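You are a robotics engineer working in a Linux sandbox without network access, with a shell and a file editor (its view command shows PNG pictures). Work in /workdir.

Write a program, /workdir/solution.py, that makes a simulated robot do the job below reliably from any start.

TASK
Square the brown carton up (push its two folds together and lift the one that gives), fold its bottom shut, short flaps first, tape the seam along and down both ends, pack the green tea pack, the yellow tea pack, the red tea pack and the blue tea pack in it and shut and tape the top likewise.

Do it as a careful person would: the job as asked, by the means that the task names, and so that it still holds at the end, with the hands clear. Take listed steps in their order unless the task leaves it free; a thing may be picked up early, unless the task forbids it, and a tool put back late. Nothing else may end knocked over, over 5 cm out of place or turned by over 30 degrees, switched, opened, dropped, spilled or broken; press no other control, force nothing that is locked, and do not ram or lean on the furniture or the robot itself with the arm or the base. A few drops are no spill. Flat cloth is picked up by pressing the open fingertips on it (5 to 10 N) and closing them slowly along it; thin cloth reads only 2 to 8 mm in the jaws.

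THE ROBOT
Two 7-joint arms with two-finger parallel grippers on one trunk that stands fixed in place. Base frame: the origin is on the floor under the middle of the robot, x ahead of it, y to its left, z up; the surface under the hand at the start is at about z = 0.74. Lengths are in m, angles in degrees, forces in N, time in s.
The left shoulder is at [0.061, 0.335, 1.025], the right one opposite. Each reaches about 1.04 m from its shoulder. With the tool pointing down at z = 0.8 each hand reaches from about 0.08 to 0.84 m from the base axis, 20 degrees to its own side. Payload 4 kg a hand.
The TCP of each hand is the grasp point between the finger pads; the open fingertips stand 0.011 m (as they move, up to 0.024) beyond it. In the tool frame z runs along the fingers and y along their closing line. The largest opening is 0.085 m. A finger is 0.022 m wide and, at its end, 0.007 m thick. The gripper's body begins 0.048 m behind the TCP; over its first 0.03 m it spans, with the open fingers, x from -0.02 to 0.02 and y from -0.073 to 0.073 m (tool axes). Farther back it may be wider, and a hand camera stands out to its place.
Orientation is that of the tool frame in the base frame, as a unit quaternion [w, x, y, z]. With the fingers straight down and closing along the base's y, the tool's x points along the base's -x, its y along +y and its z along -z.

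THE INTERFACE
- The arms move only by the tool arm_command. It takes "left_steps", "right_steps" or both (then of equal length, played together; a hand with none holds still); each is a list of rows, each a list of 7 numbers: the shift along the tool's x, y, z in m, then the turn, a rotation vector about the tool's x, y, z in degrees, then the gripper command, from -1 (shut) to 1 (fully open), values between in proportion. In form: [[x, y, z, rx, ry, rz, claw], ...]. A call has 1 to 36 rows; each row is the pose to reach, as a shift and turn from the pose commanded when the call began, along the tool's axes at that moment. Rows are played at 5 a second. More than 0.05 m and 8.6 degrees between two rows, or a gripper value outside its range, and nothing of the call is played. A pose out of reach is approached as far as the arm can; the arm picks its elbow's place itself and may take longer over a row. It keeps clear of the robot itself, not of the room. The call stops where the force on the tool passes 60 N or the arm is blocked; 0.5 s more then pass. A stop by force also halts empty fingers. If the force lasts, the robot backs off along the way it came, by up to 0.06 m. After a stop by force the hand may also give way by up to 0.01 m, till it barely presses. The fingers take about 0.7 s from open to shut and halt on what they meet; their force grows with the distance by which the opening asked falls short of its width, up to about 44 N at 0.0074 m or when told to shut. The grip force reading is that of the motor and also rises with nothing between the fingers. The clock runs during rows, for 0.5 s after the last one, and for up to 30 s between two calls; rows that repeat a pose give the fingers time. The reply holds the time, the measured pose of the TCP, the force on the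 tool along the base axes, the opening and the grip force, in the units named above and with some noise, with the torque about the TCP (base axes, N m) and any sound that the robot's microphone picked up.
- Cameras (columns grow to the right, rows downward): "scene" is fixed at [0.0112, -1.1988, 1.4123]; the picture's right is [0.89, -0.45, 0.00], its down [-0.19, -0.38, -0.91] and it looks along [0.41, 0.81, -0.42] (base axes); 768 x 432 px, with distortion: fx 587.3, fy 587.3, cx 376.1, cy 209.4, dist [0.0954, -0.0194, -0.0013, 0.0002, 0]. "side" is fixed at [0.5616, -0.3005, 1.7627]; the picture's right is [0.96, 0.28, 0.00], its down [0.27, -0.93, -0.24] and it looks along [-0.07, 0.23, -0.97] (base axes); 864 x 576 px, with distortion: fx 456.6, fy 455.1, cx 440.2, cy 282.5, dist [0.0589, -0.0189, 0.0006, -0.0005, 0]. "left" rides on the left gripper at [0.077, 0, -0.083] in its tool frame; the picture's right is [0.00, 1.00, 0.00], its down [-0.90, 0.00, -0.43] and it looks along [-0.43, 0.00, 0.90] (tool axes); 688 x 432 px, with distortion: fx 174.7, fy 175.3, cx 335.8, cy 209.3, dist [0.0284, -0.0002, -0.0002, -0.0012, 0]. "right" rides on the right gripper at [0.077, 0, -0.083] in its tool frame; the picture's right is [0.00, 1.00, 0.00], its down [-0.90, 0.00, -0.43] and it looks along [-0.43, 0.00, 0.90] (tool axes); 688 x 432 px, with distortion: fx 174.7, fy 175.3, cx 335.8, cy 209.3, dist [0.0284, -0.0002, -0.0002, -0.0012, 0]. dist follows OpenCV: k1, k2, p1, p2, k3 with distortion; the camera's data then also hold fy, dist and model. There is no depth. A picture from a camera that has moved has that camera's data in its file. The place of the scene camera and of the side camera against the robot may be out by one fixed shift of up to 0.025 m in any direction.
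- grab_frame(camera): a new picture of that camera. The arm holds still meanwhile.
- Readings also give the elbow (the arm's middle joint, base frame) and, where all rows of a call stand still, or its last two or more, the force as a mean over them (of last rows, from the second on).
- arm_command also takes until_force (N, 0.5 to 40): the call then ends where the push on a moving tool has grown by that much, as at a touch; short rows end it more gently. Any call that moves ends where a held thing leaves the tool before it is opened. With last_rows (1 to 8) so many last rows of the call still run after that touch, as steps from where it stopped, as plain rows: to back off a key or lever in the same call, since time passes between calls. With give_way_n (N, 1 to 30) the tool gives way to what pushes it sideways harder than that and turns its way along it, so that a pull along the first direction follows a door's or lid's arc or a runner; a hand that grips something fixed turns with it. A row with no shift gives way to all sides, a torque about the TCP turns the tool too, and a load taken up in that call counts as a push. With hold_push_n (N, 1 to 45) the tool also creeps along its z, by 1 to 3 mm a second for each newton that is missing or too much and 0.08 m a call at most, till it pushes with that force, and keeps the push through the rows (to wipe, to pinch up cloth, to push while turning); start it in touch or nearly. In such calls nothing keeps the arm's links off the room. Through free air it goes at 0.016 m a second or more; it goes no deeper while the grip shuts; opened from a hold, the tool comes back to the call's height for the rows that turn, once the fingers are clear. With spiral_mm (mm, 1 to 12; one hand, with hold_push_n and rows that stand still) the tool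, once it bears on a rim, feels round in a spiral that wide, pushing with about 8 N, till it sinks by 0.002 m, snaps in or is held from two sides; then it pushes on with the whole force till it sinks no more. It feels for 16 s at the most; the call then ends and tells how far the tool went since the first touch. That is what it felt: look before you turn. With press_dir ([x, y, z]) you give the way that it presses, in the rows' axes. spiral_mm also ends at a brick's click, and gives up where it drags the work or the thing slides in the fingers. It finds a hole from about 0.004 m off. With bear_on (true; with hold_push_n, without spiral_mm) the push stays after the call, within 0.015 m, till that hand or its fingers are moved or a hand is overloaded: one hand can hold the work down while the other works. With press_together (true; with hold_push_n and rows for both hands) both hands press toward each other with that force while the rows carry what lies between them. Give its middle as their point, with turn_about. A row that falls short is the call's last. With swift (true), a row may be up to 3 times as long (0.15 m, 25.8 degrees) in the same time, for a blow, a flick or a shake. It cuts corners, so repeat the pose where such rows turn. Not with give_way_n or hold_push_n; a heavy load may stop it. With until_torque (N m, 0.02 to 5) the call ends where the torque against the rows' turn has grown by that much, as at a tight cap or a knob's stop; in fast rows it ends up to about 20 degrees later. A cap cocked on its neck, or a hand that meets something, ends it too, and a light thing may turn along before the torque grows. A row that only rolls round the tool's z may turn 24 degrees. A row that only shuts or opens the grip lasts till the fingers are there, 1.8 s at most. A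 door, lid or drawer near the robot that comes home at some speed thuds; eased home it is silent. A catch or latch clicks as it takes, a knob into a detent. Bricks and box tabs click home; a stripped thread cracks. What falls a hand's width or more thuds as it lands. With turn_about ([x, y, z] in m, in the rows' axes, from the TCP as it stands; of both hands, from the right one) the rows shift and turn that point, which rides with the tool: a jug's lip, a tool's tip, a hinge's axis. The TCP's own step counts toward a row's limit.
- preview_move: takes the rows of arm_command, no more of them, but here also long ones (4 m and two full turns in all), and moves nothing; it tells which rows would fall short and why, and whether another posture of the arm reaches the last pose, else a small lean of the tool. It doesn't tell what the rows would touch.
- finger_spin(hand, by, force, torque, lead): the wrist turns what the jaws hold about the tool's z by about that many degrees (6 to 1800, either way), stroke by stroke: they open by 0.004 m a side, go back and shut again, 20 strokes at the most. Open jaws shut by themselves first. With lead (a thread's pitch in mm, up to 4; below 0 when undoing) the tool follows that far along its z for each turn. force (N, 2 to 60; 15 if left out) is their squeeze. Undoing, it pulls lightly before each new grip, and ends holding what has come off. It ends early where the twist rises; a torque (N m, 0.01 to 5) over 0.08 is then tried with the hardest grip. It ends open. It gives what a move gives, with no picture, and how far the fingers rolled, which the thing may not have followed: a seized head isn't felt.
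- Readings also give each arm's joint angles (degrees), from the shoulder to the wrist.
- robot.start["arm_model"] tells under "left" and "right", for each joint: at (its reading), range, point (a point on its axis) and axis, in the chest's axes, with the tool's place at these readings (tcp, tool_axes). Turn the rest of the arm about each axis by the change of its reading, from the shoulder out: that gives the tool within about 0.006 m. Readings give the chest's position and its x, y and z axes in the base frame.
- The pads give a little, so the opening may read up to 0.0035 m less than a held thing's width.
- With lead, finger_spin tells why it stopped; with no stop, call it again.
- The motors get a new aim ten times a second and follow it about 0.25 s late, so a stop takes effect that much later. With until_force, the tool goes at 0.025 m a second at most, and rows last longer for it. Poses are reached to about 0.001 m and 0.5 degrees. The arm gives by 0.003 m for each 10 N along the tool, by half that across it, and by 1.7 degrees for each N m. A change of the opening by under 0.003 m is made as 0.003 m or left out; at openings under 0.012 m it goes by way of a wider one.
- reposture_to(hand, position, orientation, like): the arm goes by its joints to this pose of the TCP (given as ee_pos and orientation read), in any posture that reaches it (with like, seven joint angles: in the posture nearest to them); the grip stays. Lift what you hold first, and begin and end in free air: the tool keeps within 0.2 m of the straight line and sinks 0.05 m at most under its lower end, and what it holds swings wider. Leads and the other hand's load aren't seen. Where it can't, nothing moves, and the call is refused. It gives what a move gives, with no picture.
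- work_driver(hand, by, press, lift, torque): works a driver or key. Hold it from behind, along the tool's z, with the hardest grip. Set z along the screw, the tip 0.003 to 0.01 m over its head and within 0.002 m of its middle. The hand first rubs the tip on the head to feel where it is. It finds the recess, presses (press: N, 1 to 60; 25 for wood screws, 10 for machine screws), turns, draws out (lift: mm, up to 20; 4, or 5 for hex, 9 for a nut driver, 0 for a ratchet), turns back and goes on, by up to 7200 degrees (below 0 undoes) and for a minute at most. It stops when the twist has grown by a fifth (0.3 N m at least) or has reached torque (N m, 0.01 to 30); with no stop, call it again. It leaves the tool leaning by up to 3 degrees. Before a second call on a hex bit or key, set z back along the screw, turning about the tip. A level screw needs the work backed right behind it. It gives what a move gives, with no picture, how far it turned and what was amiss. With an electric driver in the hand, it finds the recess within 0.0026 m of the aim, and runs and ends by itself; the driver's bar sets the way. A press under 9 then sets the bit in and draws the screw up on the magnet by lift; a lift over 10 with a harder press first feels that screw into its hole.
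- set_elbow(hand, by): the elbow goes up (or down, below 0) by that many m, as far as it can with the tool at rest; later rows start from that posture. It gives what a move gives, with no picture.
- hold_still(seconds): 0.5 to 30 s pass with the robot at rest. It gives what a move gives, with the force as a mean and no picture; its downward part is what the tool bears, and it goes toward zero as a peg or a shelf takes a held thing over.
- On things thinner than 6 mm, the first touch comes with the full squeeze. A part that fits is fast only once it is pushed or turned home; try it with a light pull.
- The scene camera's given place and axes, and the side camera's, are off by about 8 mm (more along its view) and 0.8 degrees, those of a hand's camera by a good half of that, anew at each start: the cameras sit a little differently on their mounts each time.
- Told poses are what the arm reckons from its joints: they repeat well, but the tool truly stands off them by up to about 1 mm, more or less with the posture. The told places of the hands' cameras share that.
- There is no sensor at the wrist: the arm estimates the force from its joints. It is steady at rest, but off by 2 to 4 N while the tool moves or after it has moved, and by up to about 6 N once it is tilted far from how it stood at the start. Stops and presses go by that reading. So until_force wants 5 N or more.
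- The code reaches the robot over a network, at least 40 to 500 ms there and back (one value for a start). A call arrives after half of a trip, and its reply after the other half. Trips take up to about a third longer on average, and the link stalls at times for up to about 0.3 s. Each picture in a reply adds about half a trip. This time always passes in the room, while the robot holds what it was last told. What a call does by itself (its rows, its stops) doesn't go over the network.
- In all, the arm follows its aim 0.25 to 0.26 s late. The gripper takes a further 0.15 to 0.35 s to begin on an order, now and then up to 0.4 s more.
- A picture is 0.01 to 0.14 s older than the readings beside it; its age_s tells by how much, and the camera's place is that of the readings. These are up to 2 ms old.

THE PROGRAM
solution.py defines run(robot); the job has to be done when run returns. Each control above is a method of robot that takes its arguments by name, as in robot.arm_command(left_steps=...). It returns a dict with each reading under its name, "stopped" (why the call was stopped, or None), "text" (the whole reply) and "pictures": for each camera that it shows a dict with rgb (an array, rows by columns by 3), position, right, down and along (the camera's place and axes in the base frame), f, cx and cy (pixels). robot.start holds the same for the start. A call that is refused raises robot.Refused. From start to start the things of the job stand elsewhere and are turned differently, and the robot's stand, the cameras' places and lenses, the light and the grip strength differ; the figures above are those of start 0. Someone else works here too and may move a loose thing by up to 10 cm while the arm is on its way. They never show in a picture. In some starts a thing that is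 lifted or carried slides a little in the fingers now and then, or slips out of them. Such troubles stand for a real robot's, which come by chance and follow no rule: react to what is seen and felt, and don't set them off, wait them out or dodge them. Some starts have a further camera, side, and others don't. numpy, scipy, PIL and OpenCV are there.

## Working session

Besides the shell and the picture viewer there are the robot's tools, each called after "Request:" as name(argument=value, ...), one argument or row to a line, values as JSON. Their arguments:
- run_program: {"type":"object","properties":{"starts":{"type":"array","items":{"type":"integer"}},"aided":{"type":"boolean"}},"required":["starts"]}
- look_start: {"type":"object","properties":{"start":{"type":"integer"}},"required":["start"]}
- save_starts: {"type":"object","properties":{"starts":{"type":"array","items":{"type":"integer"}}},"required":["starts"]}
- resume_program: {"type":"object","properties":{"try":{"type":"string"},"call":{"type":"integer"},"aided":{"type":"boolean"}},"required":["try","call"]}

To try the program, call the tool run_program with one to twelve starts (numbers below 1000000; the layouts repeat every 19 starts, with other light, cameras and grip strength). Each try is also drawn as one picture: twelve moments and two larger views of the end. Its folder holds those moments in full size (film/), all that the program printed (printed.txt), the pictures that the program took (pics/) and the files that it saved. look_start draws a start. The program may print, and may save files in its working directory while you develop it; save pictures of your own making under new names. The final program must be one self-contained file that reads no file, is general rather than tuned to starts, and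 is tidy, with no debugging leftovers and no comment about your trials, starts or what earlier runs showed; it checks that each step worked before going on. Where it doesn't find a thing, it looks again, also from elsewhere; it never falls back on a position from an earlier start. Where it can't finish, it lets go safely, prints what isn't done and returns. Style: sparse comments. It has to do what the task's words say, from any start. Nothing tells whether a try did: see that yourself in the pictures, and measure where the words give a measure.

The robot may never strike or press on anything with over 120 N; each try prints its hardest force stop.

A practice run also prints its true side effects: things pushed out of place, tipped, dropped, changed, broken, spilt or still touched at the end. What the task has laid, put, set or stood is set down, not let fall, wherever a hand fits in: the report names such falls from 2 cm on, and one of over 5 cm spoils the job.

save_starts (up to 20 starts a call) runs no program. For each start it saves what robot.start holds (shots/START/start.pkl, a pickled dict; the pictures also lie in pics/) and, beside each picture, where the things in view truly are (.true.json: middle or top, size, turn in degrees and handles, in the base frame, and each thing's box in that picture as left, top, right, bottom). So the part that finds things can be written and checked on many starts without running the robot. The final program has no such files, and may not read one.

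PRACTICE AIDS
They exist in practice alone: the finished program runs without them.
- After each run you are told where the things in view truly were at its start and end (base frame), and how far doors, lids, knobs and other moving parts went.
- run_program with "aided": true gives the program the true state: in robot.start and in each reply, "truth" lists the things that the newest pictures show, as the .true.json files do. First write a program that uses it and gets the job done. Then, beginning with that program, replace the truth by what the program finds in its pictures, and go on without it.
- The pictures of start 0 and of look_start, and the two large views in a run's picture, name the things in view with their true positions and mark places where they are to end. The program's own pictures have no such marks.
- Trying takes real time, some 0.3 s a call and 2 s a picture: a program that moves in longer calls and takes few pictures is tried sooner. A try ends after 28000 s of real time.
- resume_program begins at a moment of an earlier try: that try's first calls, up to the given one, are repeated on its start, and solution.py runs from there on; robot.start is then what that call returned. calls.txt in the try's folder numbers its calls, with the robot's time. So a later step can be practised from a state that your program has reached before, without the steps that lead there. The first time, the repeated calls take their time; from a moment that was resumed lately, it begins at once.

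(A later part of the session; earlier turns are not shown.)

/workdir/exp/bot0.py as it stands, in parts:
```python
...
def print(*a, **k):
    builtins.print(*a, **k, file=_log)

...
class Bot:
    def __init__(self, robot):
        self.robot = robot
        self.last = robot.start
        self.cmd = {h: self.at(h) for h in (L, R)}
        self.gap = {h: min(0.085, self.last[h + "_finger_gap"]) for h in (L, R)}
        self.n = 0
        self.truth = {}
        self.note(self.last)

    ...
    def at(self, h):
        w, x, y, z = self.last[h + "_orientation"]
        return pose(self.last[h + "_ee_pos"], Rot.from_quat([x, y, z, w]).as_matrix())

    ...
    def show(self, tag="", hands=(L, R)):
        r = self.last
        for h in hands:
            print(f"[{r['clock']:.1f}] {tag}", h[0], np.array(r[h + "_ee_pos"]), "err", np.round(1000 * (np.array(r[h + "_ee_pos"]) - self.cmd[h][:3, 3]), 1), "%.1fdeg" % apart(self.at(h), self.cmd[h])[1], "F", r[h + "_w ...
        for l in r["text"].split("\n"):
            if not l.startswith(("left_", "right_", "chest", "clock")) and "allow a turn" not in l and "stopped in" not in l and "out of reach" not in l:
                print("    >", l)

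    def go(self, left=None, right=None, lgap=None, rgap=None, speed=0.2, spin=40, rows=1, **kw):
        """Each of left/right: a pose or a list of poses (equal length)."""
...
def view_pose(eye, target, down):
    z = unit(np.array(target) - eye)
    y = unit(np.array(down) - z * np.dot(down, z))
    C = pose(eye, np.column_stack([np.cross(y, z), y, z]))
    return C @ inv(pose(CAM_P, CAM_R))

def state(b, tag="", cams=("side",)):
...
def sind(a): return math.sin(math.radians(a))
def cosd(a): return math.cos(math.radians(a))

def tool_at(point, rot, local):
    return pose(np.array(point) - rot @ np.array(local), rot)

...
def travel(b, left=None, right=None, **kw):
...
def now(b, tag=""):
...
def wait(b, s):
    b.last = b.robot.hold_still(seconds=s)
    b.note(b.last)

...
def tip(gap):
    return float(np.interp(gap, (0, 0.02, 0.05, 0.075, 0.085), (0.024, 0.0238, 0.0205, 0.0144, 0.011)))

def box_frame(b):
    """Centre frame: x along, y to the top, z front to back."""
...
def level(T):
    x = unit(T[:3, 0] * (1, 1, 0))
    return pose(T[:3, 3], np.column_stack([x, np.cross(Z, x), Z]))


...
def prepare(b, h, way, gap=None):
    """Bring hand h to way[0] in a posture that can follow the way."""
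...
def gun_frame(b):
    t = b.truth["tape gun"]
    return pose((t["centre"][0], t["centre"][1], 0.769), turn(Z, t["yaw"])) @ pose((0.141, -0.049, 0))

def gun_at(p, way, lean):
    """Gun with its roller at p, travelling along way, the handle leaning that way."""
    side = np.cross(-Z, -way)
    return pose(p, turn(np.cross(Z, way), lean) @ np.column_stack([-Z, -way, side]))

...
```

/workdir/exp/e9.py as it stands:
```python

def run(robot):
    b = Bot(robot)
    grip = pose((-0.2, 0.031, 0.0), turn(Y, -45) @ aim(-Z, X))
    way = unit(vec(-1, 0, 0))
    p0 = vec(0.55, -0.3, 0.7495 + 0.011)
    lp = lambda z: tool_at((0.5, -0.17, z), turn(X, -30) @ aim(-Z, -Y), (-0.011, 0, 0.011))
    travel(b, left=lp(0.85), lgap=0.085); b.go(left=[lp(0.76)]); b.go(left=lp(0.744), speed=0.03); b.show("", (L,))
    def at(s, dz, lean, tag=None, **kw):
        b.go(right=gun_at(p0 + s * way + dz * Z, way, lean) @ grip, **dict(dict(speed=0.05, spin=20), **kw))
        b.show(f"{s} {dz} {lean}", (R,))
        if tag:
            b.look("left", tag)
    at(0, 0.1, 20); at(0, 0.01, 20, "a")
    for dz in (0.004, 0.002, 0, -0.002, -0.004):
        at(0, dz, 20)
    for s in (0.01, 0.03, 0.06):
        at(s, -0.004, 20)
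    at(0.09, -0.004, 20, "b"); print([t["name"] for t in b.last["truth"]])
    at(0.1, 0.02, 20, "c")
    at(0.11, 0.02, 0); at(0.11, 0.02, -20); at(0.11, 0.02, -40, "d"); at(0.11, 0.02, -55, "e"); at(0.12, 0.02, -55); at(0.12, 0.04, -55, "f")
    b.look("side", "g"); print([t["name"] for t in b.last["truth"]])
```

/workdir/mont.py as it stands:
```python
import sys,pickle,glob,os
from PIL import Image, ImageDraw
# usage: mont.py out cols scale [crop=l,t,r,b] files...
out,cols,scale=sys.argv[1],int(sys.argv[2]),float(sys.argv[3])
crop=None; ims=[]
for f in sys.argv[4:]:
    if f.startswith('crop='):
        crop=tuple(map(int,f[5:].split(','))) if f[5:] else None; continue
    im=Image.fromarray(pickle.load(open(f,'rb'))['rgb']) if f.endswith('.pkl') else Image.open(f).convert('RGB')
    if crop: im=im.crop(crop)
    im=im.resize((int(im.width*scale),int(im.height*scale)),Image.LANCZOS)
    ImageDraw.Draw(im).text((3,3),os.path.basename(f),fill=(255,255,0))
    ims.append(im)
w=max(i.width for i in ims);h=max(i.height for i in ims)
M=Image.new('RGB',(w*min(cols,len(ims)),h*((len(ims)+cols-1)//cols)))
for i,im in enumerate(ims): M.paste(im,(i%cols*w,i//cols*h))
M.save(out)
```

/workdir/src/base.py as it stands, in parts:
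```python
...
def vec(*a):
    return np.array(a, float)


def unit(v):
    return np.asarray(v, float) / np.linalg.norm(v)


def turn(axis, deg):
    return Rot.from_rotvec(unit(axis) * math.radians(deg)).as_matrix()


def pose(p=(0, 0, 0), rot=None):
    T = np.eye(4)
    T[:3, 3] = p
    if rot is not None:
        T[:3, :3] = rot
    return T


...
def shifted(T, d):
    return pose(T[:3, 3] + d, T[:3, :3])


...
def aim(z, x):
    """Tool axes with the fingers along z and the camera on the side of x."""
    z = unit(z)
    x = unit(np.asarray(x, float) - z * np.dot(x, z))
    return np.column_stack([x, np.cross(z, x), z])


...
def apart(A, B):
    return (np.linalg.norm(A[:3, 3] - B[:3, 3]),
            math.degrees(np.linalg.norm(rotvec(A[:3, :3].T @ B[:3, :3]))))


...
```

```bash
cd /workdir && ./lg 190; python3 mont.py tmp/a.png 3 1.4 crop=170,30,510,300 last/v_[a-f].pkl
```

```text
/workdir/runs/016_start0
  plan left [ 31.  48. -14.  78. -21.  37.  66.] miss 0.0000
[37.6]  l [ 0.5004 -0.1745  0.7654] err [ 0.4 -0.5  6.4] 0.3deg F [-0.3, 1.9, 10.8] T [0.09, -0.11, 0.12] gap 0.0855 0.7 q [ 29.  57. -17.  81. -22.  26.  72.]
  cut: stopped in row 6 (left hand): the force on the tool passed its limit at 60 N (the readings are from after the stop); the commanded pose is now the measured one []
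[39.2] 0 0.1 20 r [ 0.5771 -0.2999  1.0635] err [0. 0. 0.] 0.0deg F [-1.8, 3.4, 1.6] T [-0.37, -0.07, -0.31] gap 0.0218 0.0 q [ -55.   57.  -83.   74.   14.   74. -101.]
    > heard: thud
    > stops so far: 1, the hardest at 60 N
[42.4] 0 0.01 20 r [ 0.5102 -0.2998  0.9686] err [-0.5  0.2 -0.4] 0.4deg F [2.0, 4.6, 2.4] T [-0.51, 0.32, -0.22] gap 0.0218 0.1 q [-71.  62. -86. 106.  22.  46. -92.]
    > stops so far: 1, the hardest at 60 N
[43.5] 0 0.004 20 r [ 0.5103 -0.2996  0.9622] err [-0.4  0.4 -0.8] 0.5deg F [1.1, 2.5, 3.5] T [-0.58, 0.33, -0.03] gap 0.0218 0.1 q [-70.  62. -85. 106.  23.  46. -92.]
    > stops so far: 1, the hardest at 60 N
[44.4] 0 0.002 20 r [ 0.5105 -0.2996  0.9599] err [-0.2  0.4 -1.1] 0.5deg F [1.4, 2.8, 4.5] T [-0.72, 0.17, -0.06] gap 0.0218 0.0 q [-70.  62. -85. 106.  23.  46. -92.]
    > stops so far: 1, the hardest at 60 N
[45.3] 0 0 20 r [ 0.5106 -0.2997  0.9585] err [-0.1  0.3 -0.5] 0.5deg F [1.2, 3.7, 3.1] T [-0.65, 0.26, -0.25] gap 0.0218 0.1 q [-70.  62. -84. 106.  23.  45. -92.]
    > stops so far: 1, the hardest at 60 N
[46.2] 0 -0.002 20 r [ 0.5107 -0.2996  0.9564] err [-0.   0.4 -0.6] 0.4deg F [2.8, 3.6, 3.3] T [-0.67, 0.48, -0.08] gap 0.0218 0.1 q [-70.  62. -84. 106.  23.  45. -92.]
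    > stops so far: 1, the hardest at 60 N
[47.1] 0 -0.004 20 r [ 0.5107 -0.2995  0.9544] err [-0.   0.5 -0.6] 0.4deg F [2.1, 1.4, 2.9] T [-0.47, 0.32, -0.02] gap 0.0218 0.0 q [-70.  63. -84. 106.  23.  45. -92.]
    > stops so far: 1, the hardest at 60 N
[48.0] 0.01 -0.004 20 r [ 0.5009 -0.2999  0.9543] err [ 0.2  0.1 -0.7] 0.6deg F [3.5, 3.0, 0.5] T [-0.23, 0.4, 0.08] gap 0.0218 0.1 q [-71.  62. -84. 108.  23.  44. -92.]
    > stops so far: 1, the hardest at 60 N
[49.0] 0.03 -0.004 20 r [ 0.4802 -0.2995  0.9541] err [-0.5  0.5 -0.9] 0.5deg F [2.5, 0.0, -0.1] T [0.13, 0.25, 0.19] gap 0.0218 0.1 q [-74.  61. -85. 111.  22.  43. -91.]
    > stops so far: 1, the hardest at 60 N
[50.3] 0.06 -0.004 20 r [ 0.45  -0.3    0.954] err [-0.7  0.  -1. ] 0.6deg F [2.1, 3.4, 1.5] T [-0.44, 0.2, -0.06] gap 0.0218 0.1 q [-78.  61. -87. 116.  22.  42. -92.]
    > stops so far: 1, the hardest at 60 N
[51.6] 0.09 -0.004 20 r [ 0.4202 -0.3     0.9545] err [-0.5  0.  -0.5] 0.5deg F [1.7, 3.4, -0.8] T [-0.29, 0.1, -0.16] gap 0.0218 0.1 q [-83.  61. -89. 121.  22.  42. -92.]
    > stops so far: 1, the hardest at 60 N
['tea pack', 'brown carton inside', 'tea pack', 'tea pack', 'tea pack', 'brown carton left wall', 'brown carton front bottom flap', 'brown carton left bottom flap', 'brown carton front top f
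[53.2] 0.1 0.02 20 r [ 0.4101 -0.2999  0.9783] err [-0.6  0.1 -0.7] 0.5deg F [2.0, 2.0, 1.2] T [-0.19, 0.24, -0.21] gap 0.0218 0.0 q [-85.  58. -93. 120.  20.  44. -92.]
    > stops so far: 1, the hardest at 60 N
[55.5] 0.11 0.02 0 r [ 0.4705 -0.2997  0.9799] err [-0.5  0.3 -0.6] 0.5deg F [-1.9, 2.1, 2.3] T [-0.48, -0.21, -0.3] gap 0.0218 0.0 q [ -66.   58.  -82.   98.   14.   64. -101.]
    > stops so far: 1, the hardest at 60 N
[58.6] 0.11 0.02 -20 r [ 0.5368 -0.3     0.9569] err [-0.7  0.  -0.9] 0.5deg F [-2.5, 2.4, 1.9] T [-0.36, -0.28, -0.21] gap 0.0218 0.0 q [ -46.   65.  -70.   70.   12.   86. -110.]
    > stops so far: 1, the hardest at 60 N
[61.0] 0.11 0.02 -40 r [ 0.5915 -0.3009  0.9133] err [-0.8 -0.9 -0.5] 0.5deg F [-4.0, 3.8, 2.9] T [-0.67, -0.5, -0.28] gap 0.0218 0.1 q [ -28.   79.  -61.   35.    9.  111. -116.]
    > stops so far: 1, the hardest at 60 N
  cut:  ['right hand out of reach, approached as far as the arm can: row 2 (row 2: joint 6 at its end (1 is at the shoulder); short by 0.005 m and 1.0 degrees)']
[63.1] 0.11 0.02 -55 r [ 0.5988 -0.3     0.9025] err [0. 0. 0.] 0.0deg F [-2.0, 1.9, 0.7] T [-0.13, -0.02, -0.08] gap 0.0218 0.0 q [ -24.   81.  -51.   26.    2.  117. -115.]
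    > stops so far: 1, the hardest at 60 N
  cut:  ['right hand out of reach, approached as far as the arm can: row 1 (row 1: joint 6 at its end (1 is at the shoulder); short by 0.007 m and 2.0 degrees)']
[64.3] 0.12 0.02 -55 r [ 0.598  -0.2991  0.9001] err [0. 0. 0.] 0.0deg F [-3.7, 2.5, 2.2] T [-0.29, -0.38, -0.17] gap 0.0218 0.0 q [ -23.   81.  -51.   26.    2.  118. -116.]
    > stops so far: 1, the hardest at 60 N
  cut:  ['right hand out of reach, approached as far as the arm can: row 1 (row 1: joint 6 at its end (1 is at the shoulder); short by 0.006 m and 3.0 degrees)']
[65.3] 0.12 0.04 -55 r [ 0.5982 -0.2992  0.8998] err [0. 0. 0.] 0.0deg F [-3.3, 3.2, 2.4] T [-0.37, -0.38, -0.12] gap 0.0218 0.2 q [ -23.   81.  -51.   26.    2.  118. -115.]
    > stops so far: 1, the hardest at 60 N
['tea pack', 'brown carton inside', 'tea pack', 'tea pack', 'tea pack', 'brown carton left wall', 'brown carton front bottom flap', 'brown carton left bottom flap', 'brown carton front top f
```

View /workdir/tmp/a.png

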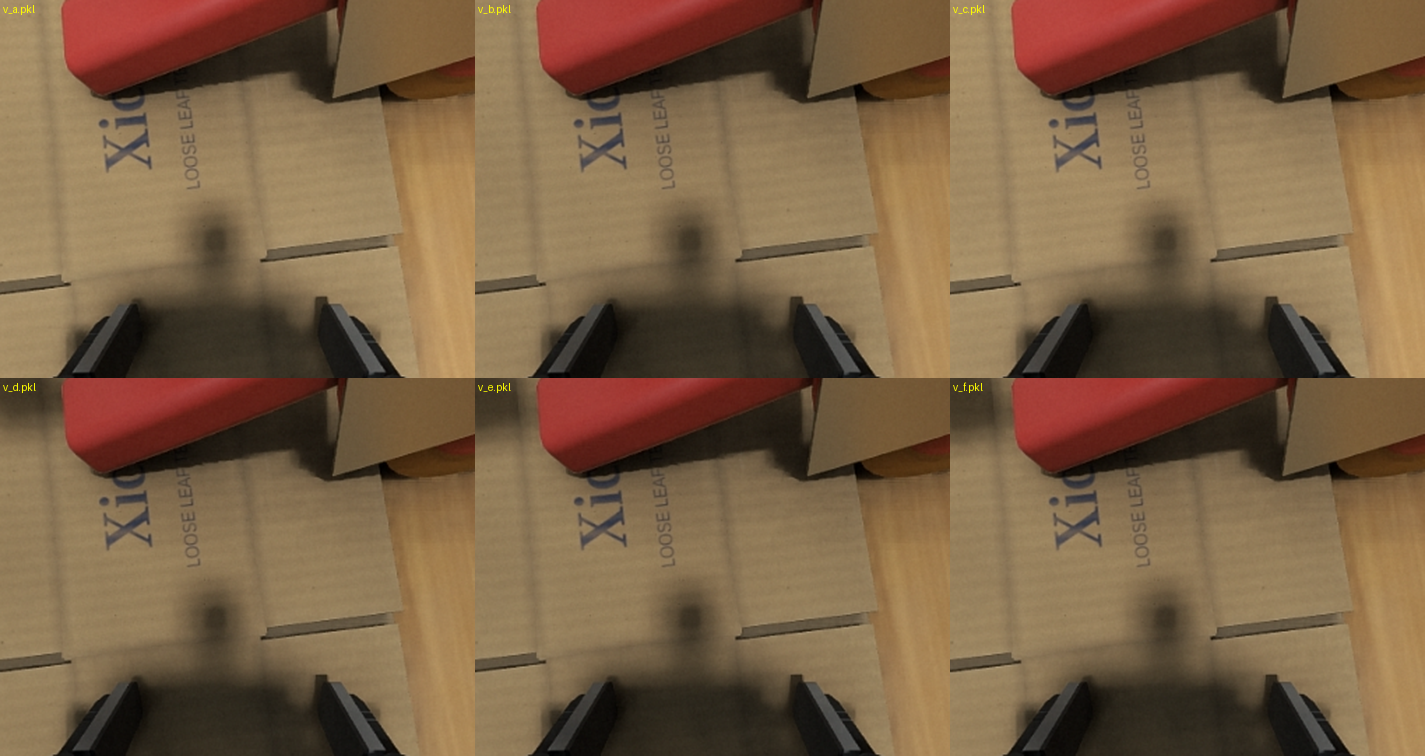

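```bash
cd /workdir && python3 - <<'E'
s=open('exp/bot0.py').read()
s=s.replace('self.gap = {h: min(0.085, self.last[h + "_finger_gap"]) for h in (L, R)}','self.gap = {h: min(0.085, self.last[h + "_finger_gap"]) * (self.last[h + "_grasp_force"] < 20) for h in (L, R)}')
s=s.replace('"chest", "clock"))','"chest", "clock", "stops so"))')
s+='''
def brief(b, tag, h=R):
    r = b.last
    print(f"[{r['clock']:.1f}]", tag, "e", np.round(1000 * (np.array(r[h + "_ee_pos"]) - b.cmd[h][:3, 3]), 1), "%.1fd" % apart(b.at(h), b.cmd[h])[1], "F", r[h + "_wrist_force"], "g", r[h + "_finger_gap"], *[l for l in r["text"].split("\\n") if l.startswith("heard")])
'''
open('exp/bot0.py','w').write(s)
s=open('exp/e9.py').read()
s=s.replace('b.show(f"{s} {dz} {lean}", (R,))','wait(b, 0.5); brief(b, f"{s} {dz} {lean}")').replace('turn(X, -30) @ aim(-Z, -Y), (-0.011, 0, 0.011)','turn(X, -25) @ aim(-Z, Y), (0.011, 0, 0.011)').replace("lp(0.744)","lp(0.746)")
s=s.replace("wait(b, 0.5); brief","[print(l) for l in b.last['text'].split('\\n') if 'heard' in l]; wait(b, 0.5); brief")
open('exp/e9.py','w').write(s)
E
./mk exp/e9.py
```

```text
(no output)
```

Request:
resume_program(
  try="015_start0",
  call=17,
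  aided=true,
)

```text
start 0: the program ran to its end; ended at 90 s after 46 calls; force stops 0; side effects: carton left is still touched; carton left bottom is still touched; tape gun is still touched; picture: runs/017_start0/film.png
truly, at the start (base frame, m): brown carton middle [0.527, -0.166, 0.742], turned -83.0 degrees; tea pack middle [0.366, -0.013, 0.78], turned 149.0 degrees; brown carton inside top [0.483, -0.171, 0.813], turned -83.0 degrees; tea pack middle [0.356, 0.114, 0.78], turned -166.0 degrees; tea pack middle [0.501, 0.018, 0.78], turned -63.0 degrees; tea pack middle [0.626, 0.01, 0.78], turned -125.0 degrees; brown carton left bottom flap middle [0.442, -0.145, 0.748], turned to 0.0 degrees (shut 90.0, open 0.0); brown carton front bottom flap middle [0.441, -0.176, 0.742], turned to 0.0 degrees (shut 90.0, open 0.0); brown carton back bottom flap middle [0.458, -0.315, 0.751], turned to 0.0 degrees (shut 90.0, open 0.0); brown carton left wall middle [0.524, -0.136, 0.748], turned to 2.0 degrees (shut 90.0, open 0.0); brown carton right bottom flap middle [0.465, -0.344, 0.744], turned to -0.0 degrees (shut 90.0, open 0.0); brown carton back wall middle [0.544, -0.305, 0.751], turned to 178.0 degrees (shut 90.0, open 0.0); brown carton right wall middle [0.547, -0.335, 0.744], turned to 2.0 degrees (shut 90.0, open 0.0); brown carton left top flap middle [0.605, -0.126, 0.748], turned to 0.0 degrees (shut 90.0, open 0.0); brown carton front top flap middle [0.613, -0.155, 0.742], turned to 0.0 degrees (shut 90.0, open 0.0); brown carton back top flap middle [0.629, -0.294, 0.751], turned to 0.0 degrees (shut 90.0, open 0.0)
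truly, at the end (base frame, m): brown carton middle [0.527, -0.166, 0.742], turned -83.0 degrees; tea pack middle [0.366, -0.013, 0.78], turned 149.0 degrees; brown carton inside top [0.483, -0.171, 0.813], turned -83.0 degrees; tea pack middle [0.356, 0.114, 0.78], turned -166.0 degrees; tea pack middle [0.501, 0.018, 0.78], turned -63.0 degrees; tea pack middle [0.626, 0.01, 0.78], turned -125.0 degrees; brown carton left wall middle [0.524, -0.136, 0.748], turned to 2.0 degrees (shut 90.0, open 0.0); brown carton front bottom flap middle [0.442, -0.176, 0.742], turned to -0.0 degrees (shut 90.0, open 0.0); brown carton left bottom flap middle [0.442, -0.146, 0.748], turned to 0.4 degrees (shut 90.0, open 0.0); red tape gun middle [0.568, -0.298, 0.846], turned 179.0 degrees; brown carton front top flap middle [0.613, -0.156, 0.742], turned to 0.0 degrees (shut 90.0, open 0.0); brown carton left top flap middle [0.606, -0.126, 0.748], turned to 0.0 degrees (shut 90.0, open 0.0); brown carton back wall middle [0.544, -0.305, 0.751], turned to 178.0 degrees (shut 90.0, open 0.0); brown carton back bottom flap middle [0.458, -0.315, 0.75], turned to 0.5 degrees (shut 90.0, open 0.0); brown carton back top flap middle [0.629, -0.295, 0.751], turned to 0.0 degrees (shut 90.0, open 0.0); brown carton right top flap middle [0.629, -0.325, 0.744], turned to -0.0 degrees (shut 90.0, open 0.0)
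truly, parts that move: brown carton left bottom flap turns from 90 (shut) to 0 (open) degrees: 0 at the start, 0 to 0.4 on the way, 0.4 at the end; brown carton front bottom flap turns from 90 (shut) to 0 (open) degrees: 0 at the start, 0 to 0 on the way, -0 at the end; brown carton back bottom flap turns from 90 (shut) to 0 (open) degrees: 0 at the start, 0 to 0.6 on the way, 0.5 at the end; brown carton left wall turns from 90 (shut) to 0 (open) degrees: 2 at the start, 2 to 2 on the way, 2 at the end; brown carton right bottom flap turns from 90 (shut) to 0 (open) degrees: -0 at the start, -0.1 to -0 on the way, -0.1 at the end; brown carton back wall turns from 90 (shut) to 0 (open) degrees: 178 at the start, 178 to 178 on the way, 178 at the end; brown carton right wall turns from 90 (shut) to 0 (open) degrees: 2 at the start, 2 to 2 on the way, 2 at the end; brown carton left top flap turns from 90 (shut) to 0 (open) degrees: 0 at the start, 0 to 0 on the way, 0 at the end
```

```bash
cd /workdir && ./lg 130; python3 mont.py tmp/a.png 3 1.2 crop=140,130,540,430 last/v_[a-f].pkl
```

```text
/workdir/runs/017_start0
  plan left [  53.   49.   25.   75.  -50.   53. -100.] miss 0.0000
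[41.6]  l [ 0.5009 -0.1756  0.7653] err [ 0.9 -0.3  4.7] 0.4deg F [0.1, 1.2, 7.0] T [-0.04, -0.09, 0.09] gap 0.0855 0.6 q [ 50.  5
[45.8] 0 0.1 20 e [-0.5  0.4  0.1] 0.3d F [1.5, 2.7, -3.0] g 0.0218
[49.4] 0 0.01 20 e [-0.7  1.1  0.8] 0.3d F [0.4, 2.8, -2.2] g 0.0218
[51.7] 0 0.004 20 e [-0.6  0.3  1.1] 0.2d F [0.2, 2.9, -1.2] g 0.0218
[53.8] 0 0.002 20 e [-0.8  0.3  3. ] 0.4d F [-0.2, 2.8, 3.9] g 0.0218
[55.9] 0 0 20 e [-0.2  0.1  4.8] 0.5d F [0.7, 2.8, 9.0] g 0.0218
[58.0] 0 -0.002 20 e [0.5 0.1 6.4] 0.8d F [0.8, 3.5, 11.7] g 0.0218
[60.0] 0 -0.004 20 e [0.8 0.1 8.2] 1.0d F [0.5, 2.4, 15.8] g 0.0218
[62.1] 0.01 -0.004 20 e [2.  0.3 7.6] 1.9d F [4.4, 2.5, 10.6] g 0.0218
[64.4] 0.03 -0.004 20 e [2.3 0.  7.4] 2.2d F [4.0, 3.7, 12.2] g 0.0218
[66.8] 0.06 -0.004 20 e [ 2.5 -0.2  7.6] 2.2d F [3.6, 3.9, 11.7] g 0.0218
[69.3] 0.09 -0.004 20 e [ 3.  -0.2  7.3] 2.2d F [3.7, 1.8, 14.5] g 0.0218
['brown carton', 'tea pack', 'brown carton inside', 'tea pack', 'tea pack', 'tea pack', 'brown carton left wall', 'brown carton fr
[72.0] 0.1 0.02 20 e [-0.7  0.7  0.9] 0.3d F [2.6, 3.2, -4.6] g 0.0218
[75.6] 0.11 0.02 0 e [-0.9  0.8  0.9] 0.3d F [-1.4, 3.7, -3.1] g 0.0218
[79.1] 0.11 0.02 -20 e [-0.4  0.5  0.3] 0.3d F [-3.1, 3.0, -2.5] g 0.0218
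[82.8] 0.11 0.02 -40 e [-0.6  1.1  0.7] 0.2d F [-3.3, 2.4, -1.2] g 0.0218
  cut:  ['right hand out of reach, approached as far as the arm can: row 2 (row 2: joint 6 at its end (1 is at the shoulder); shor
[85.3] 0.11 0.02 -55 e [-0.2  0.2 -0.2] 0.2d F [-2.9, 2.8, -1.4] g 0.0218
  cut:  ['right hand out of reach, approached as far as the arm can: row 1 (row 1: joint 6 at its end (1 is at the shoulder); shor
[87.6] 0.12 0.02 -55 e [-0.1  0.3  0. ] 0.2d F [-3.1, 2.7, -2.4] g 0.0218
  cut:  ['right hand out of reach, approached as far as the arm can: row 1 (row 1: joint 6 at its end (1 is at the shoulder); shor
[89.8] 0.12 0.04 -55 e [ 0.1  0.  -0.9] 0.0d F [-1.4, 4.6, -1.6] g 0.0218
['brown carton', 'tea pack', 'brown carton inside', 'tea pack', 'tea pack', 'tea pack', 'brown carton left wall', 'brown carton fr
```

View /workdir/tmp/a.png

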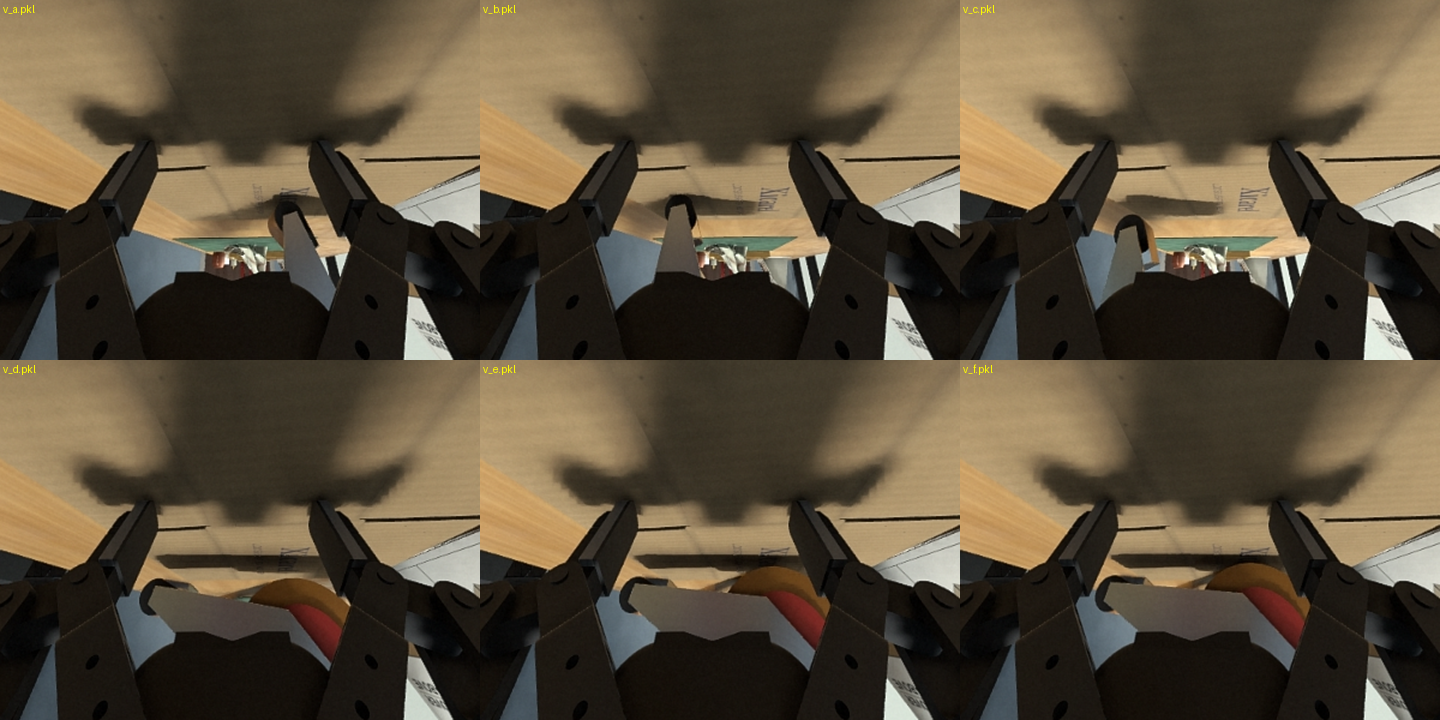

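```bash
cd /workdir && python3 mont.py tmp/a.png 2 2.2 crop=330,260,630,520 last/v_g.pkl crop=0,0,688,432 && ls runs/003_start12/*.pkl runs/002_start12/*.pkl | xargs -n1 basename | tr '\n' ' '
```

```text
v_side0.pkl v_side1.pkl v_side2.pkl v_side3.pkl v_top0.pkl v_top1.pkl v_top2.pkl v_top3.pkl v_side0.pkl v_side1.pkl v_side2.pkl v_side3.pkl v_side4.pkl v_top0.pkl v_top1.pkl v_top2.pkl v_top3.pkl 
```

View /workdir/tmp/a.png

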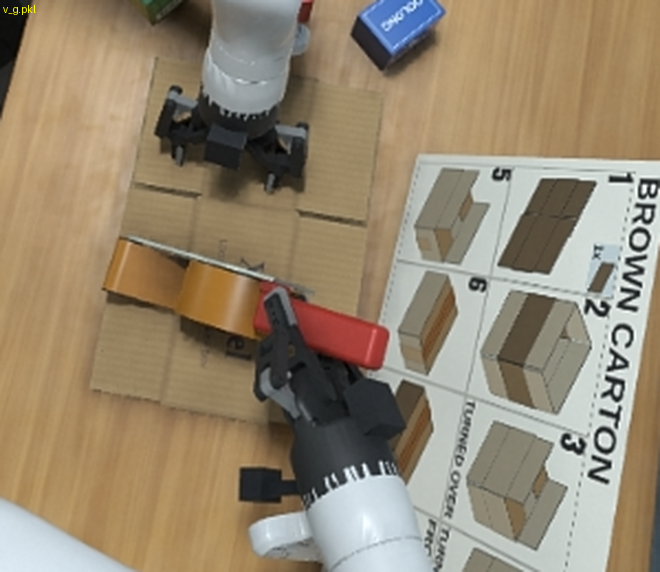

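```bash
cd /workdir
cat >> exp/bot0.py <<'E'

def leaning(to, deg, cam=1):
    """Fingers down, the hand leaning toward `to`; camera on the upper side (1) or under (-1)."""
    to = unit(to)
    return turn(np.cross(Z, to), deg) @ aim(-Z, -cam * to)

def take_gun(b, grip, use):
    travel(b, right=view_pose(vec(0.5, -0.55, 1.15), vec(0.5, -0.55, 0.7), -X)); state(b, "", ("right",)); G = gun_frame(b); print(b.truth["tape gun"])
    T = G @ grip
    back = T @ pose((0, 0, -0.07))
    prepare(b, R, [shifted(back, 0.2 * Z), back, T, shifted(T, 0.3 * Z)] + use, 0.06)
    b.go(right=[back, T], speed=0.15)
    b.go(rgap=0.0); b.go(rgap=0.0)
    b.go(right=[shifted(T, 0.3 * Z), use[0]]); b.show("up", (R,))
E
cat > exp/e10.py <<'E'

def run(robot):
    b = Bot(robot)
    b.go(left=shifted(b.cmd[L], vec(0, 0.1, 0.05)), right=shifted(b.cmd[R], vec(0, -0.1, 0.05)))
    state(b, "", ("side", "scene"))
    W = level(box_frame(b))
    def push(s, a):
        r = np.interp(a, (20, 90), (0.058, 0.035))
        p = vec(0, s * (0.0718 - r * sind(a) + 0.002 * cosd(a) + 0.008), 0.0505 + r * cosd(a) + 0.002 * sind(a) + 0.005)
        return W @ tool_at(p, leaning((-1, -0.7, 0), 35) if s < 0 else leaning((1, 0.2, 0), 30), (0, 0, tip(0)))
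    for h, s in ((L, -1), (R, 1)):
        prepare(b, h, [shifted(push(s, -20), 0.07 * Z), push(s, -20), push(s, 45), push(s, 90)], 0.0)
    def sweep(A):
        b.go(left=[push(-1, a) for a in A], right=[push(1, a) for a in A], speed=0.05); now(b, A[-1])
    sweep(range(-20, 46, 5)); sweep(range(50, 91, 5)); state(b, "", ("scene", "side"))
    for t in (0.5, 30, 30, 30):
        sweep([60, 70, 80, 90]); wait(b, t); sweep([80, 70, 60, 50, 40, 30])
    b.go(left=shifted(b.cmd[L], vec(0, 0.05, 0.08)), right=shifted(b.cmd[R], vec(0, -0.1, 0.1)))
    hold = lambda z: W @ tool_at((-0.06, 0, 0.0523 + z), leaning((-1, 0, 0), 45), (-0.011, 0, tip(0.075)))
    prepare(b, L, [hold(0.08), hold(0)], 0.075)
    b.go(left=hold(0.001), speed=0.05); now(b, "held")
    b.go(left=hold(-0.002), speed=0.05); now(b, "held")
    grip = pose((-0.2, 0.031, 0.0), turn(Y, -55) @ aim(-Z, X))
    g = lambda x, z, lean: W @ gun_at((x, 0, z), -X, lean) @ grip
    take_gun(b, grip, [g(0.16, 0.0, -15), g(0.11, 0.06, -15), g(0, 0.06, 0)])
    state(b, "", ("scene", "side", "right", "left"))
E
./mk exp/e10.py
```

```text
(no output)
```

Request:
resume_program(
  try="012_start18",
  call=65,
  aided=true,
)

```text
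start 18: the program crashed; ended at 284 s after 27 calls; force stops 1, the hardest at 62 N; side effects: none; picture: runs/018_start18/film.png
truly, at the start (base frame, m): brown carton middle [0.495, -0.165, 0.742], turned -99.0 degrees; tea pack middle [0.347, 0.006, 0.78], turned -178.0 degrees; brown carton inside top [0.451, -0.158, 0.813], turned -99.0 degrees; tea pack middle [0.53, 0.144, 0.78], turned -96.0 degrees; tea pack middle [0.633, 0.176, 0.78], turned -82.0 degrees; tea pack middle [0.605, 0.039, 0.78], turned 132.0 degrees; brown carton left bottom flap middle [0.418, -0.123, 0.748], turned to 0.0 degrees (shut 90.0, open 0.0); brown carton front bottom flap middle [0.409, -0.152, 0.742], turned to 0.0 degrees (shut 90.0, open 0.0); brown carton left wall middle [0.499, -0.135, 0.748], turned to 2.0 degrees (shut 90.0, open 0.0); brown carton back bottom flap middle [0.388, -0.29, 0.751], turned to 0.0 degrees (shut 90.0, open 0.0); brown carton back wall middle [0.473, -0.303, 0.751], turned to 178.0 degrees (shut 90.0, open 0.0); brown carton left top flap middle [0.581, -0.148, 0.748], turned to 0.0 degrees (shut 90.0, open 0.0); brown carton front top flap middle [0.58, -0.179, 0.742], turned to 0.0 degrees (shut 90.0, open 0.0); brown carton back top flap middle [0.558, -0.317, 0.751], turned to 0.0 degrees (shut 90.0, open 0.0)
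truly, at the end (base frame, m): brown carton middle [0.503, -0.251, 0.861], turned -170.0 degrees; tea pack middle [0.347, 0.006, 0.78], turned -178.0 degrees; brown carton inside top [0.515, -0.322, 0.906], turned -170.0 degrees; tea pack middle [0.53, 0.144, 0.78], turned -96.0 degrees; tea pack middle [0.633, 0.176, 0.78], turned -82.0 degrees; tea pack middle [0.605, 0.039, 0.78], turned 132.0 degrees; brown carton front bottom flap middle [0.503, -0.252, 0.948], turned to 1.5 degrees (shut 90.0, open 0.0); brown carton right bottom flap middle [0.446, -0.336, 0.919], turned to 72.0 degrees (shut 90.0, open 0.0); brown carton left bottom flap middle [0.579, -0.31, 0.919], turned to 72.5 degrees (shut 90.0, open 0.0); brown carton right wall middle [0.412, -0.34, 0.861], turned to 87.5 degrees (shut 90.0, open 0.0); brown carton front top flap middle [0.503, -0.251, 0.775], turned to 0.1 degrees (shut 90.0, open 0.0); brown carton left wall middle [0.613, -0.305, 0.861], turned to 87.5 degrees (shut 90.0, open 0.0); brown carton back bottom flap middle [0.522, -0.394, 0.948], turned to 0.4 degrees (shut 90.0, open 0.0); brown carton back wall middle [0.522, -0.394, 0.861], turned to 92.5 degrees (shut 90.0, open 0.0); brown carton right top flap middle [0.412, -0.34, 0.779], turned to -0.0 degrees (shut 90.0, open 0.0); brown carton left top flap middle [0.613, -0.305, 0.779], turned to 0.0 degrees (shut 90.0, open 0.0)
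truly, parts that move: brown carton left bottom flap turns from 90 (shut) to 0 (open) degrees: 0 at the start, 0 to 138.5 on the way, 72.5 at the end; brown carton front bottom flap turns from 90 (shut) to 0 (open) degrees: 0 at the start, 0 to 10.7 on the way, 1.5 at the end; brown carton left wall turns from 90 (shut) to 0 (open) degrees: 2 at the start, 2 to 90.7 on the way, 87.5 at the end; brown carton back bottom flap turns from 90 (shut) to 0 (open) degrees: 0 at the start, 0 to 10.9 on the way, 0.4 at the end; brown carton back wall turns from 90 (shut) to 0 (open) degrees: 178 at the start, 89.3 to 178 on the way, 92.5 at the end; brown carton left top flap turns from 90 (shut) to 0 (open) degrees: 0 at the start, 0 to 0 on the way, 0 at the end; brown carton front top flap turns from 90 (shut) to 0 (open) degrees: 0 at the start, -5.4 to 1.5 on the way, 0.1 at the end; brown carton back top flap turns from 90 (shut) to 0 (open) degrees: 0 at the start, 0 to 16.5 on the way, 5.5 at the end
Traceback (most recent call last):
  File "solution.py", line 530, in run
    take_gun(b, grip, [g(0.16, 0.0, -15), g(0.11, 0.06, -15), g(0, 0.06, 0)])
    ~~~~~~~~^^^^^^^^^^^^^^^^^^^^^^^^^^^^^^^^^^^^^^^^^^^^^^^^^^^^^^^^^^^^^^^^^
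  File "solution.py", line 499, in take_gun
    travel(b, right=view_pose(vec(0.5, -0.55, 1.15), vec(0.5, -0.55, 0.7), -X)); state(b, "", ("right",)); G = gun_frame(b); print(b.truth["tape gun"])
                                                                                                               ~~~~~~~~~^^^
  File "solution.py", line 477, in gun_frame
    t = b.truth["tape gun"]
        ~~~~~~~^^^^^^^^^^^^
KeyError: 'tape gun'
```

```bash
cd /workdir; ./lg 170; python3 mont.py tmp/a.png 2 0.8 $(ls last/v_*.pkl | tail -4); tail -1 last/calls.txt
```

```text
/workdir/runs/018_start18
  STATE  1 rw=90 rbf=73 lw=90 lbf=73 ftf=1 bw=90 @[0.404, -0.274, 0.861] yaw -98.0 tilt 90
  box [ 0.475  -0.284   0.8613] x [-0.1359 -0.9907  0.0002] top [-0.0003 -0.0001 -1.    ] fit 0.0007
  prepare left direct margin 34
  prepare right direct margin 31
[154.7] 45 rw=89.9 rbf=73.2 lw=89.9 lbf=73.5 ftf=-5.4 fbf=10.7 btf=7.5 bbf=10.7 @[0.408, -0.28, 0.861] yaw -97.0 tilt 90 F [-28.6, 10.6, 21.3] [27.8, -8.4, 31.1]
  cut: stopped in row 9 (right hand): the arm was blocked (hand on something outside); the commanded pose is now the measured one []
[157.7] 90 rw=90.0 rbf=73.1 lw=90.0 lbf=73.9 fbf=8.1 btf=12.6 bbf=10.1 @[0.42, -0.282, 0.862] yaw -97.0 tilt 91 F [-3.3, -1.9, 0.8] [1.9, -4.0, 4.5]
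  STATE  3 rw=90 rbf=73 lw=90 lbf=74 fbf=8 bw=90 btf=12 bbf=10 @[0.42, -0.282, 0.862] yaw -97.0 tilt 91
  cut: stopped in row 9 (right hand): the force on the tool passed its limit at 62 N (the readings are from after the stop); the commanded pose is now the measured one []
[160.9] 90 rw=90.1 rbf=73.0 lw=90.1 lbf=73.5 ftf=1.4 fbf=8.8 btf=5.7 bbf=9.7 @[0.419, -0.281, 0.862] yaw -98.0 tilt 90 F [-3.6, -0.2, 1.0] [3.6, -1.9, 2.6]
[164.9] 30 rw=89.9 rbf=73.4 lw=89.9 lbf=73.8 ftf=1.1 fbf=10.5 btf=2.1 bbf=10.7 @[0.398, -0.274, 0.883] yaw -99.0 tilt 92 F [-27.4, -0.1, -4.3] [29.5, -2.9, 0.7]
  cut: stopped in row 6 (right hand): the arm was blocked (hand on something outside); the commanded pose is now the measured one []
[167.2] 90 rw=90.0 rbf=72.9 lw=90.0 lbf=73.5 ftf=-1.0 fbf=8.3 btf=12.3 bbf=9.9 @[0.423, -0.279, 0.862] yaw -98.0 tilt 91 F [-4.2, -1.3, 0.6] [2.0, -0.5, 3.6]
[200.8] 30 rw=89.9 rbf=73.4 lw=89.9 lbf=73.8 ftf=1.3 fbf=10.5 btf=3.4 bbf=10.7 @[0.4, -0.273, 0.882] yaw -100.0 tilt 92 F [-28.7, 0.3, -3.5] [28.7, -1.8, -0.3]
  cut: stopped in row 6 (right hand): the arm was blocked (hand on something outside); the commanded pose is now the measured one []
[203.2] 90 rw=90.1 rbf=72.9 lw=90.1 lbf=73.8 fbf=8.2 btf=14.1 bbf=9.7 @[0.422, -0.279, 0.863] yaw -98.0 tilt 91 F [-4.4, -2.4, 1.2] [2.8, -1.3, 4.3]
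[236.9] 30 rw=89.9 rbf=73.4 lw=89.9 lbf=74.1 ftf=1.4 fbf=10.5 btf=3.8 bbf=10.8 @[0.4, -0.272, 0.883] yaw -100.0 tilt 93 F [-26.5, -0.5, -3.8] [29.1, -2.3, 0.1]
  cut: stopped in row 6 (right hand): the arm was blocked (hand on something outside); the commanded pose is now the measured one []
[239.3] 90 rw=90.0 rbf=72.9 lw=90.0 lbf=73.9 ftf=-1.2 fbf=8.4 btf=16.5 bbf=10.1 @[0.423, -0.278, 0.862] yaw -98.0 tilt 91 F [-3.1, -1.9, 0.6] [1.6, -1.7, 4.2]
[273.0] 30 rw=89.9 rbf=73.5 lw=89.9 lbf=74.3 ftf=1.5 fbf=10.5 btf=5.5 bbf=10.9 @[0.398, -0.272, 0.886] yaw -100.0 tilt 94 F [-29.0, 0.7, -4.8] [29.5, -2.9, 2.5]
  prepare left direct margin 64
[279.3] held rw=87.5 rbf=72.0 lw=87.5 lbf=72.5 fbf=1.5 @[0.503, -0.251, 0.861] yaw -170.0 tilt 90 F [0.7, -3.9, 0.6] [1.0, 0.5, -1.2]
[280.2] held rw=87.5 rbf=72.0 lw=87.5 lbf=72.5 fbf=1.5 @[0.503, -0.251, 0.861] yaw -170.0 tilt 90 F [1.4, -3.7, -0.1] [0.9, 0.5, -1.2]
  plan right [-70.  11. -36. 103. -11.  47.  41.] miss 0.0000
  STATE  4 rw=88 rbf=72 lw=88 lbf=72 fbf=2 bw=92 @[0.503, -0.251, 0.861] yaw -170.0 tilt 90
92 283.4 s grab_frame
```

View /workdir/tmp/a.png

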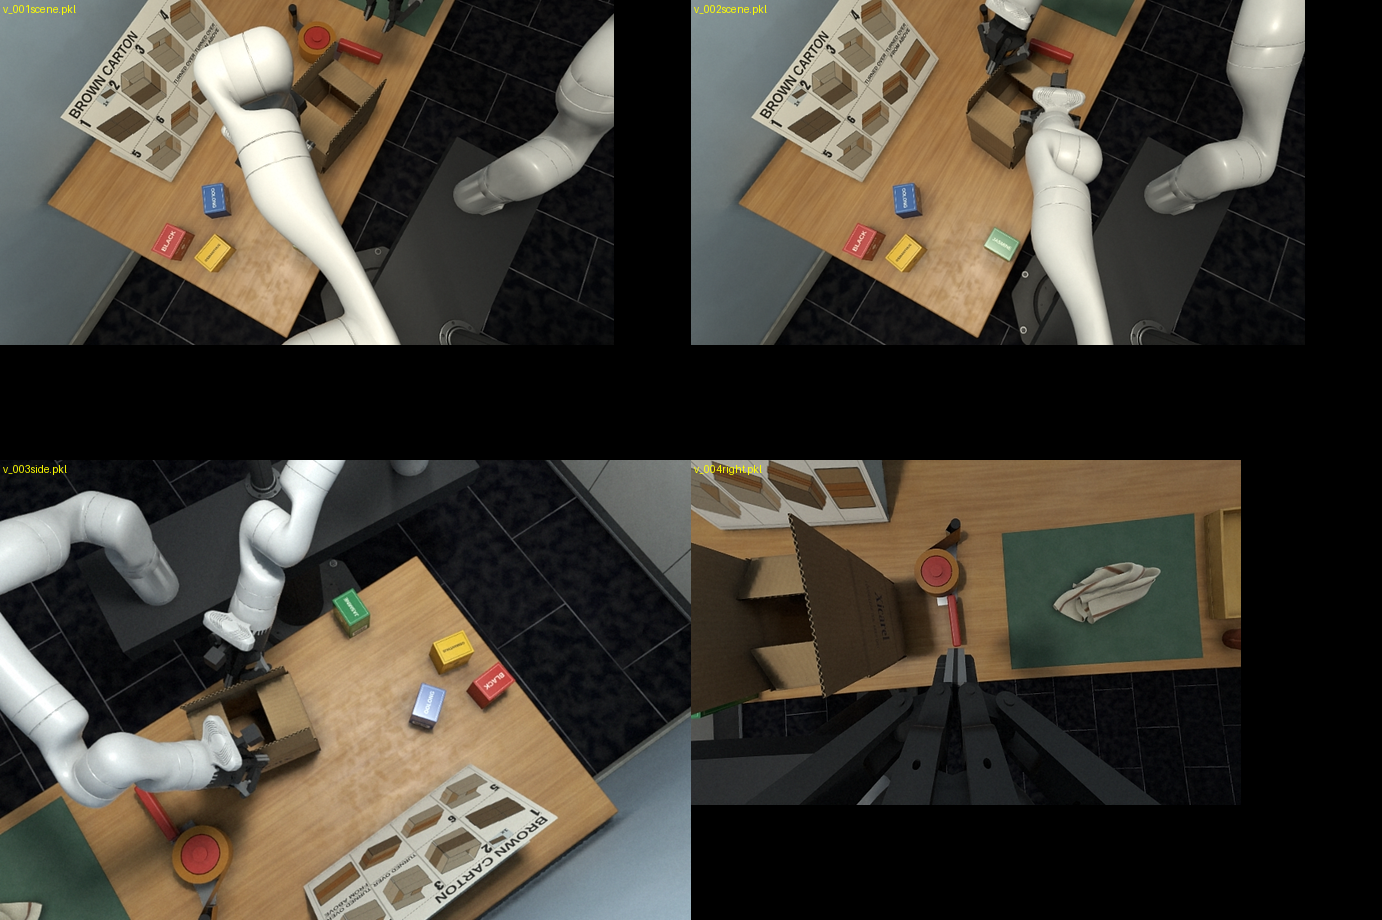

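```bash
cd /workdir
python3 - <<'E'
s=open('/workdir/exp/e10.py').read()
i=s.index("    for h, s in ((L"); j=s.index("    b.go(left=shifted(b.cmd[L], vec(0, 0.05")
s=s[:i]+'''    mid = lambda z: W @ tool_at((0, 0.03, 0.0488 + z), aim(-Z, Y), (0, 0, 0.011))
    prepare(b, L, [shifted(push(-1, -20), 0.07 * Z), push(-1, -20), push(-1, 45), push(-1, 90)], 0.0)
    prepare(b, R, [mid(0.12), mid(0)], 0.085)
    b.go(right=mid(0.03)); b.go(right=mid(0), speed=0.05); now(b, "short held")
    def sweep(h, A):
        b.go(**{h: [push(-1 if h == L else 1, a) for a in A]}, speed=0.05); now(b, A[-1])
    sweep(L, range(-20, 21, 5)); sweep(L, range(25, 46, 5)); sweep(L, range(50, 91, 5)); state(b, "", ("scene", "side"))
    b.go(right=mid(0.12)); now(b, "off")
    prepare(b, R, [shifted(push(1, -20), 0.07 * Z), push(1, -20), push(1, 45), push(1, 90)], 0.0)
    sweep(R, range(-20, 21, 5)); sweep(R, range(25, 46, 5)); sweep(R, range(50, 91, 5))
    def both(A):
        b.go(left=[push(-1, a) for a in A], right=[push(1, a) for a in A], speed=0.05); now(b, A[-1])
    for t in (0.5, 30, 30):
        both([60, 70, 80, 90]); wait(b, t); both([80, 70, 60, 50, 40, 30])
'''+s[j:]
open('/workdir/exp/e10.py','w').write(s)
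s=open('/workdir/exp/bot0.py').read()
s=s.replace("vec(0.5, -0.55, 0.7), -X)); state","vec(0.5, -0.55, 0.7), -X), rgap=0.085); state")
open('/workdir/exp/bot0.py','w').write(s)
E
./mk exp/e10.py
```

```text
(no output)
```

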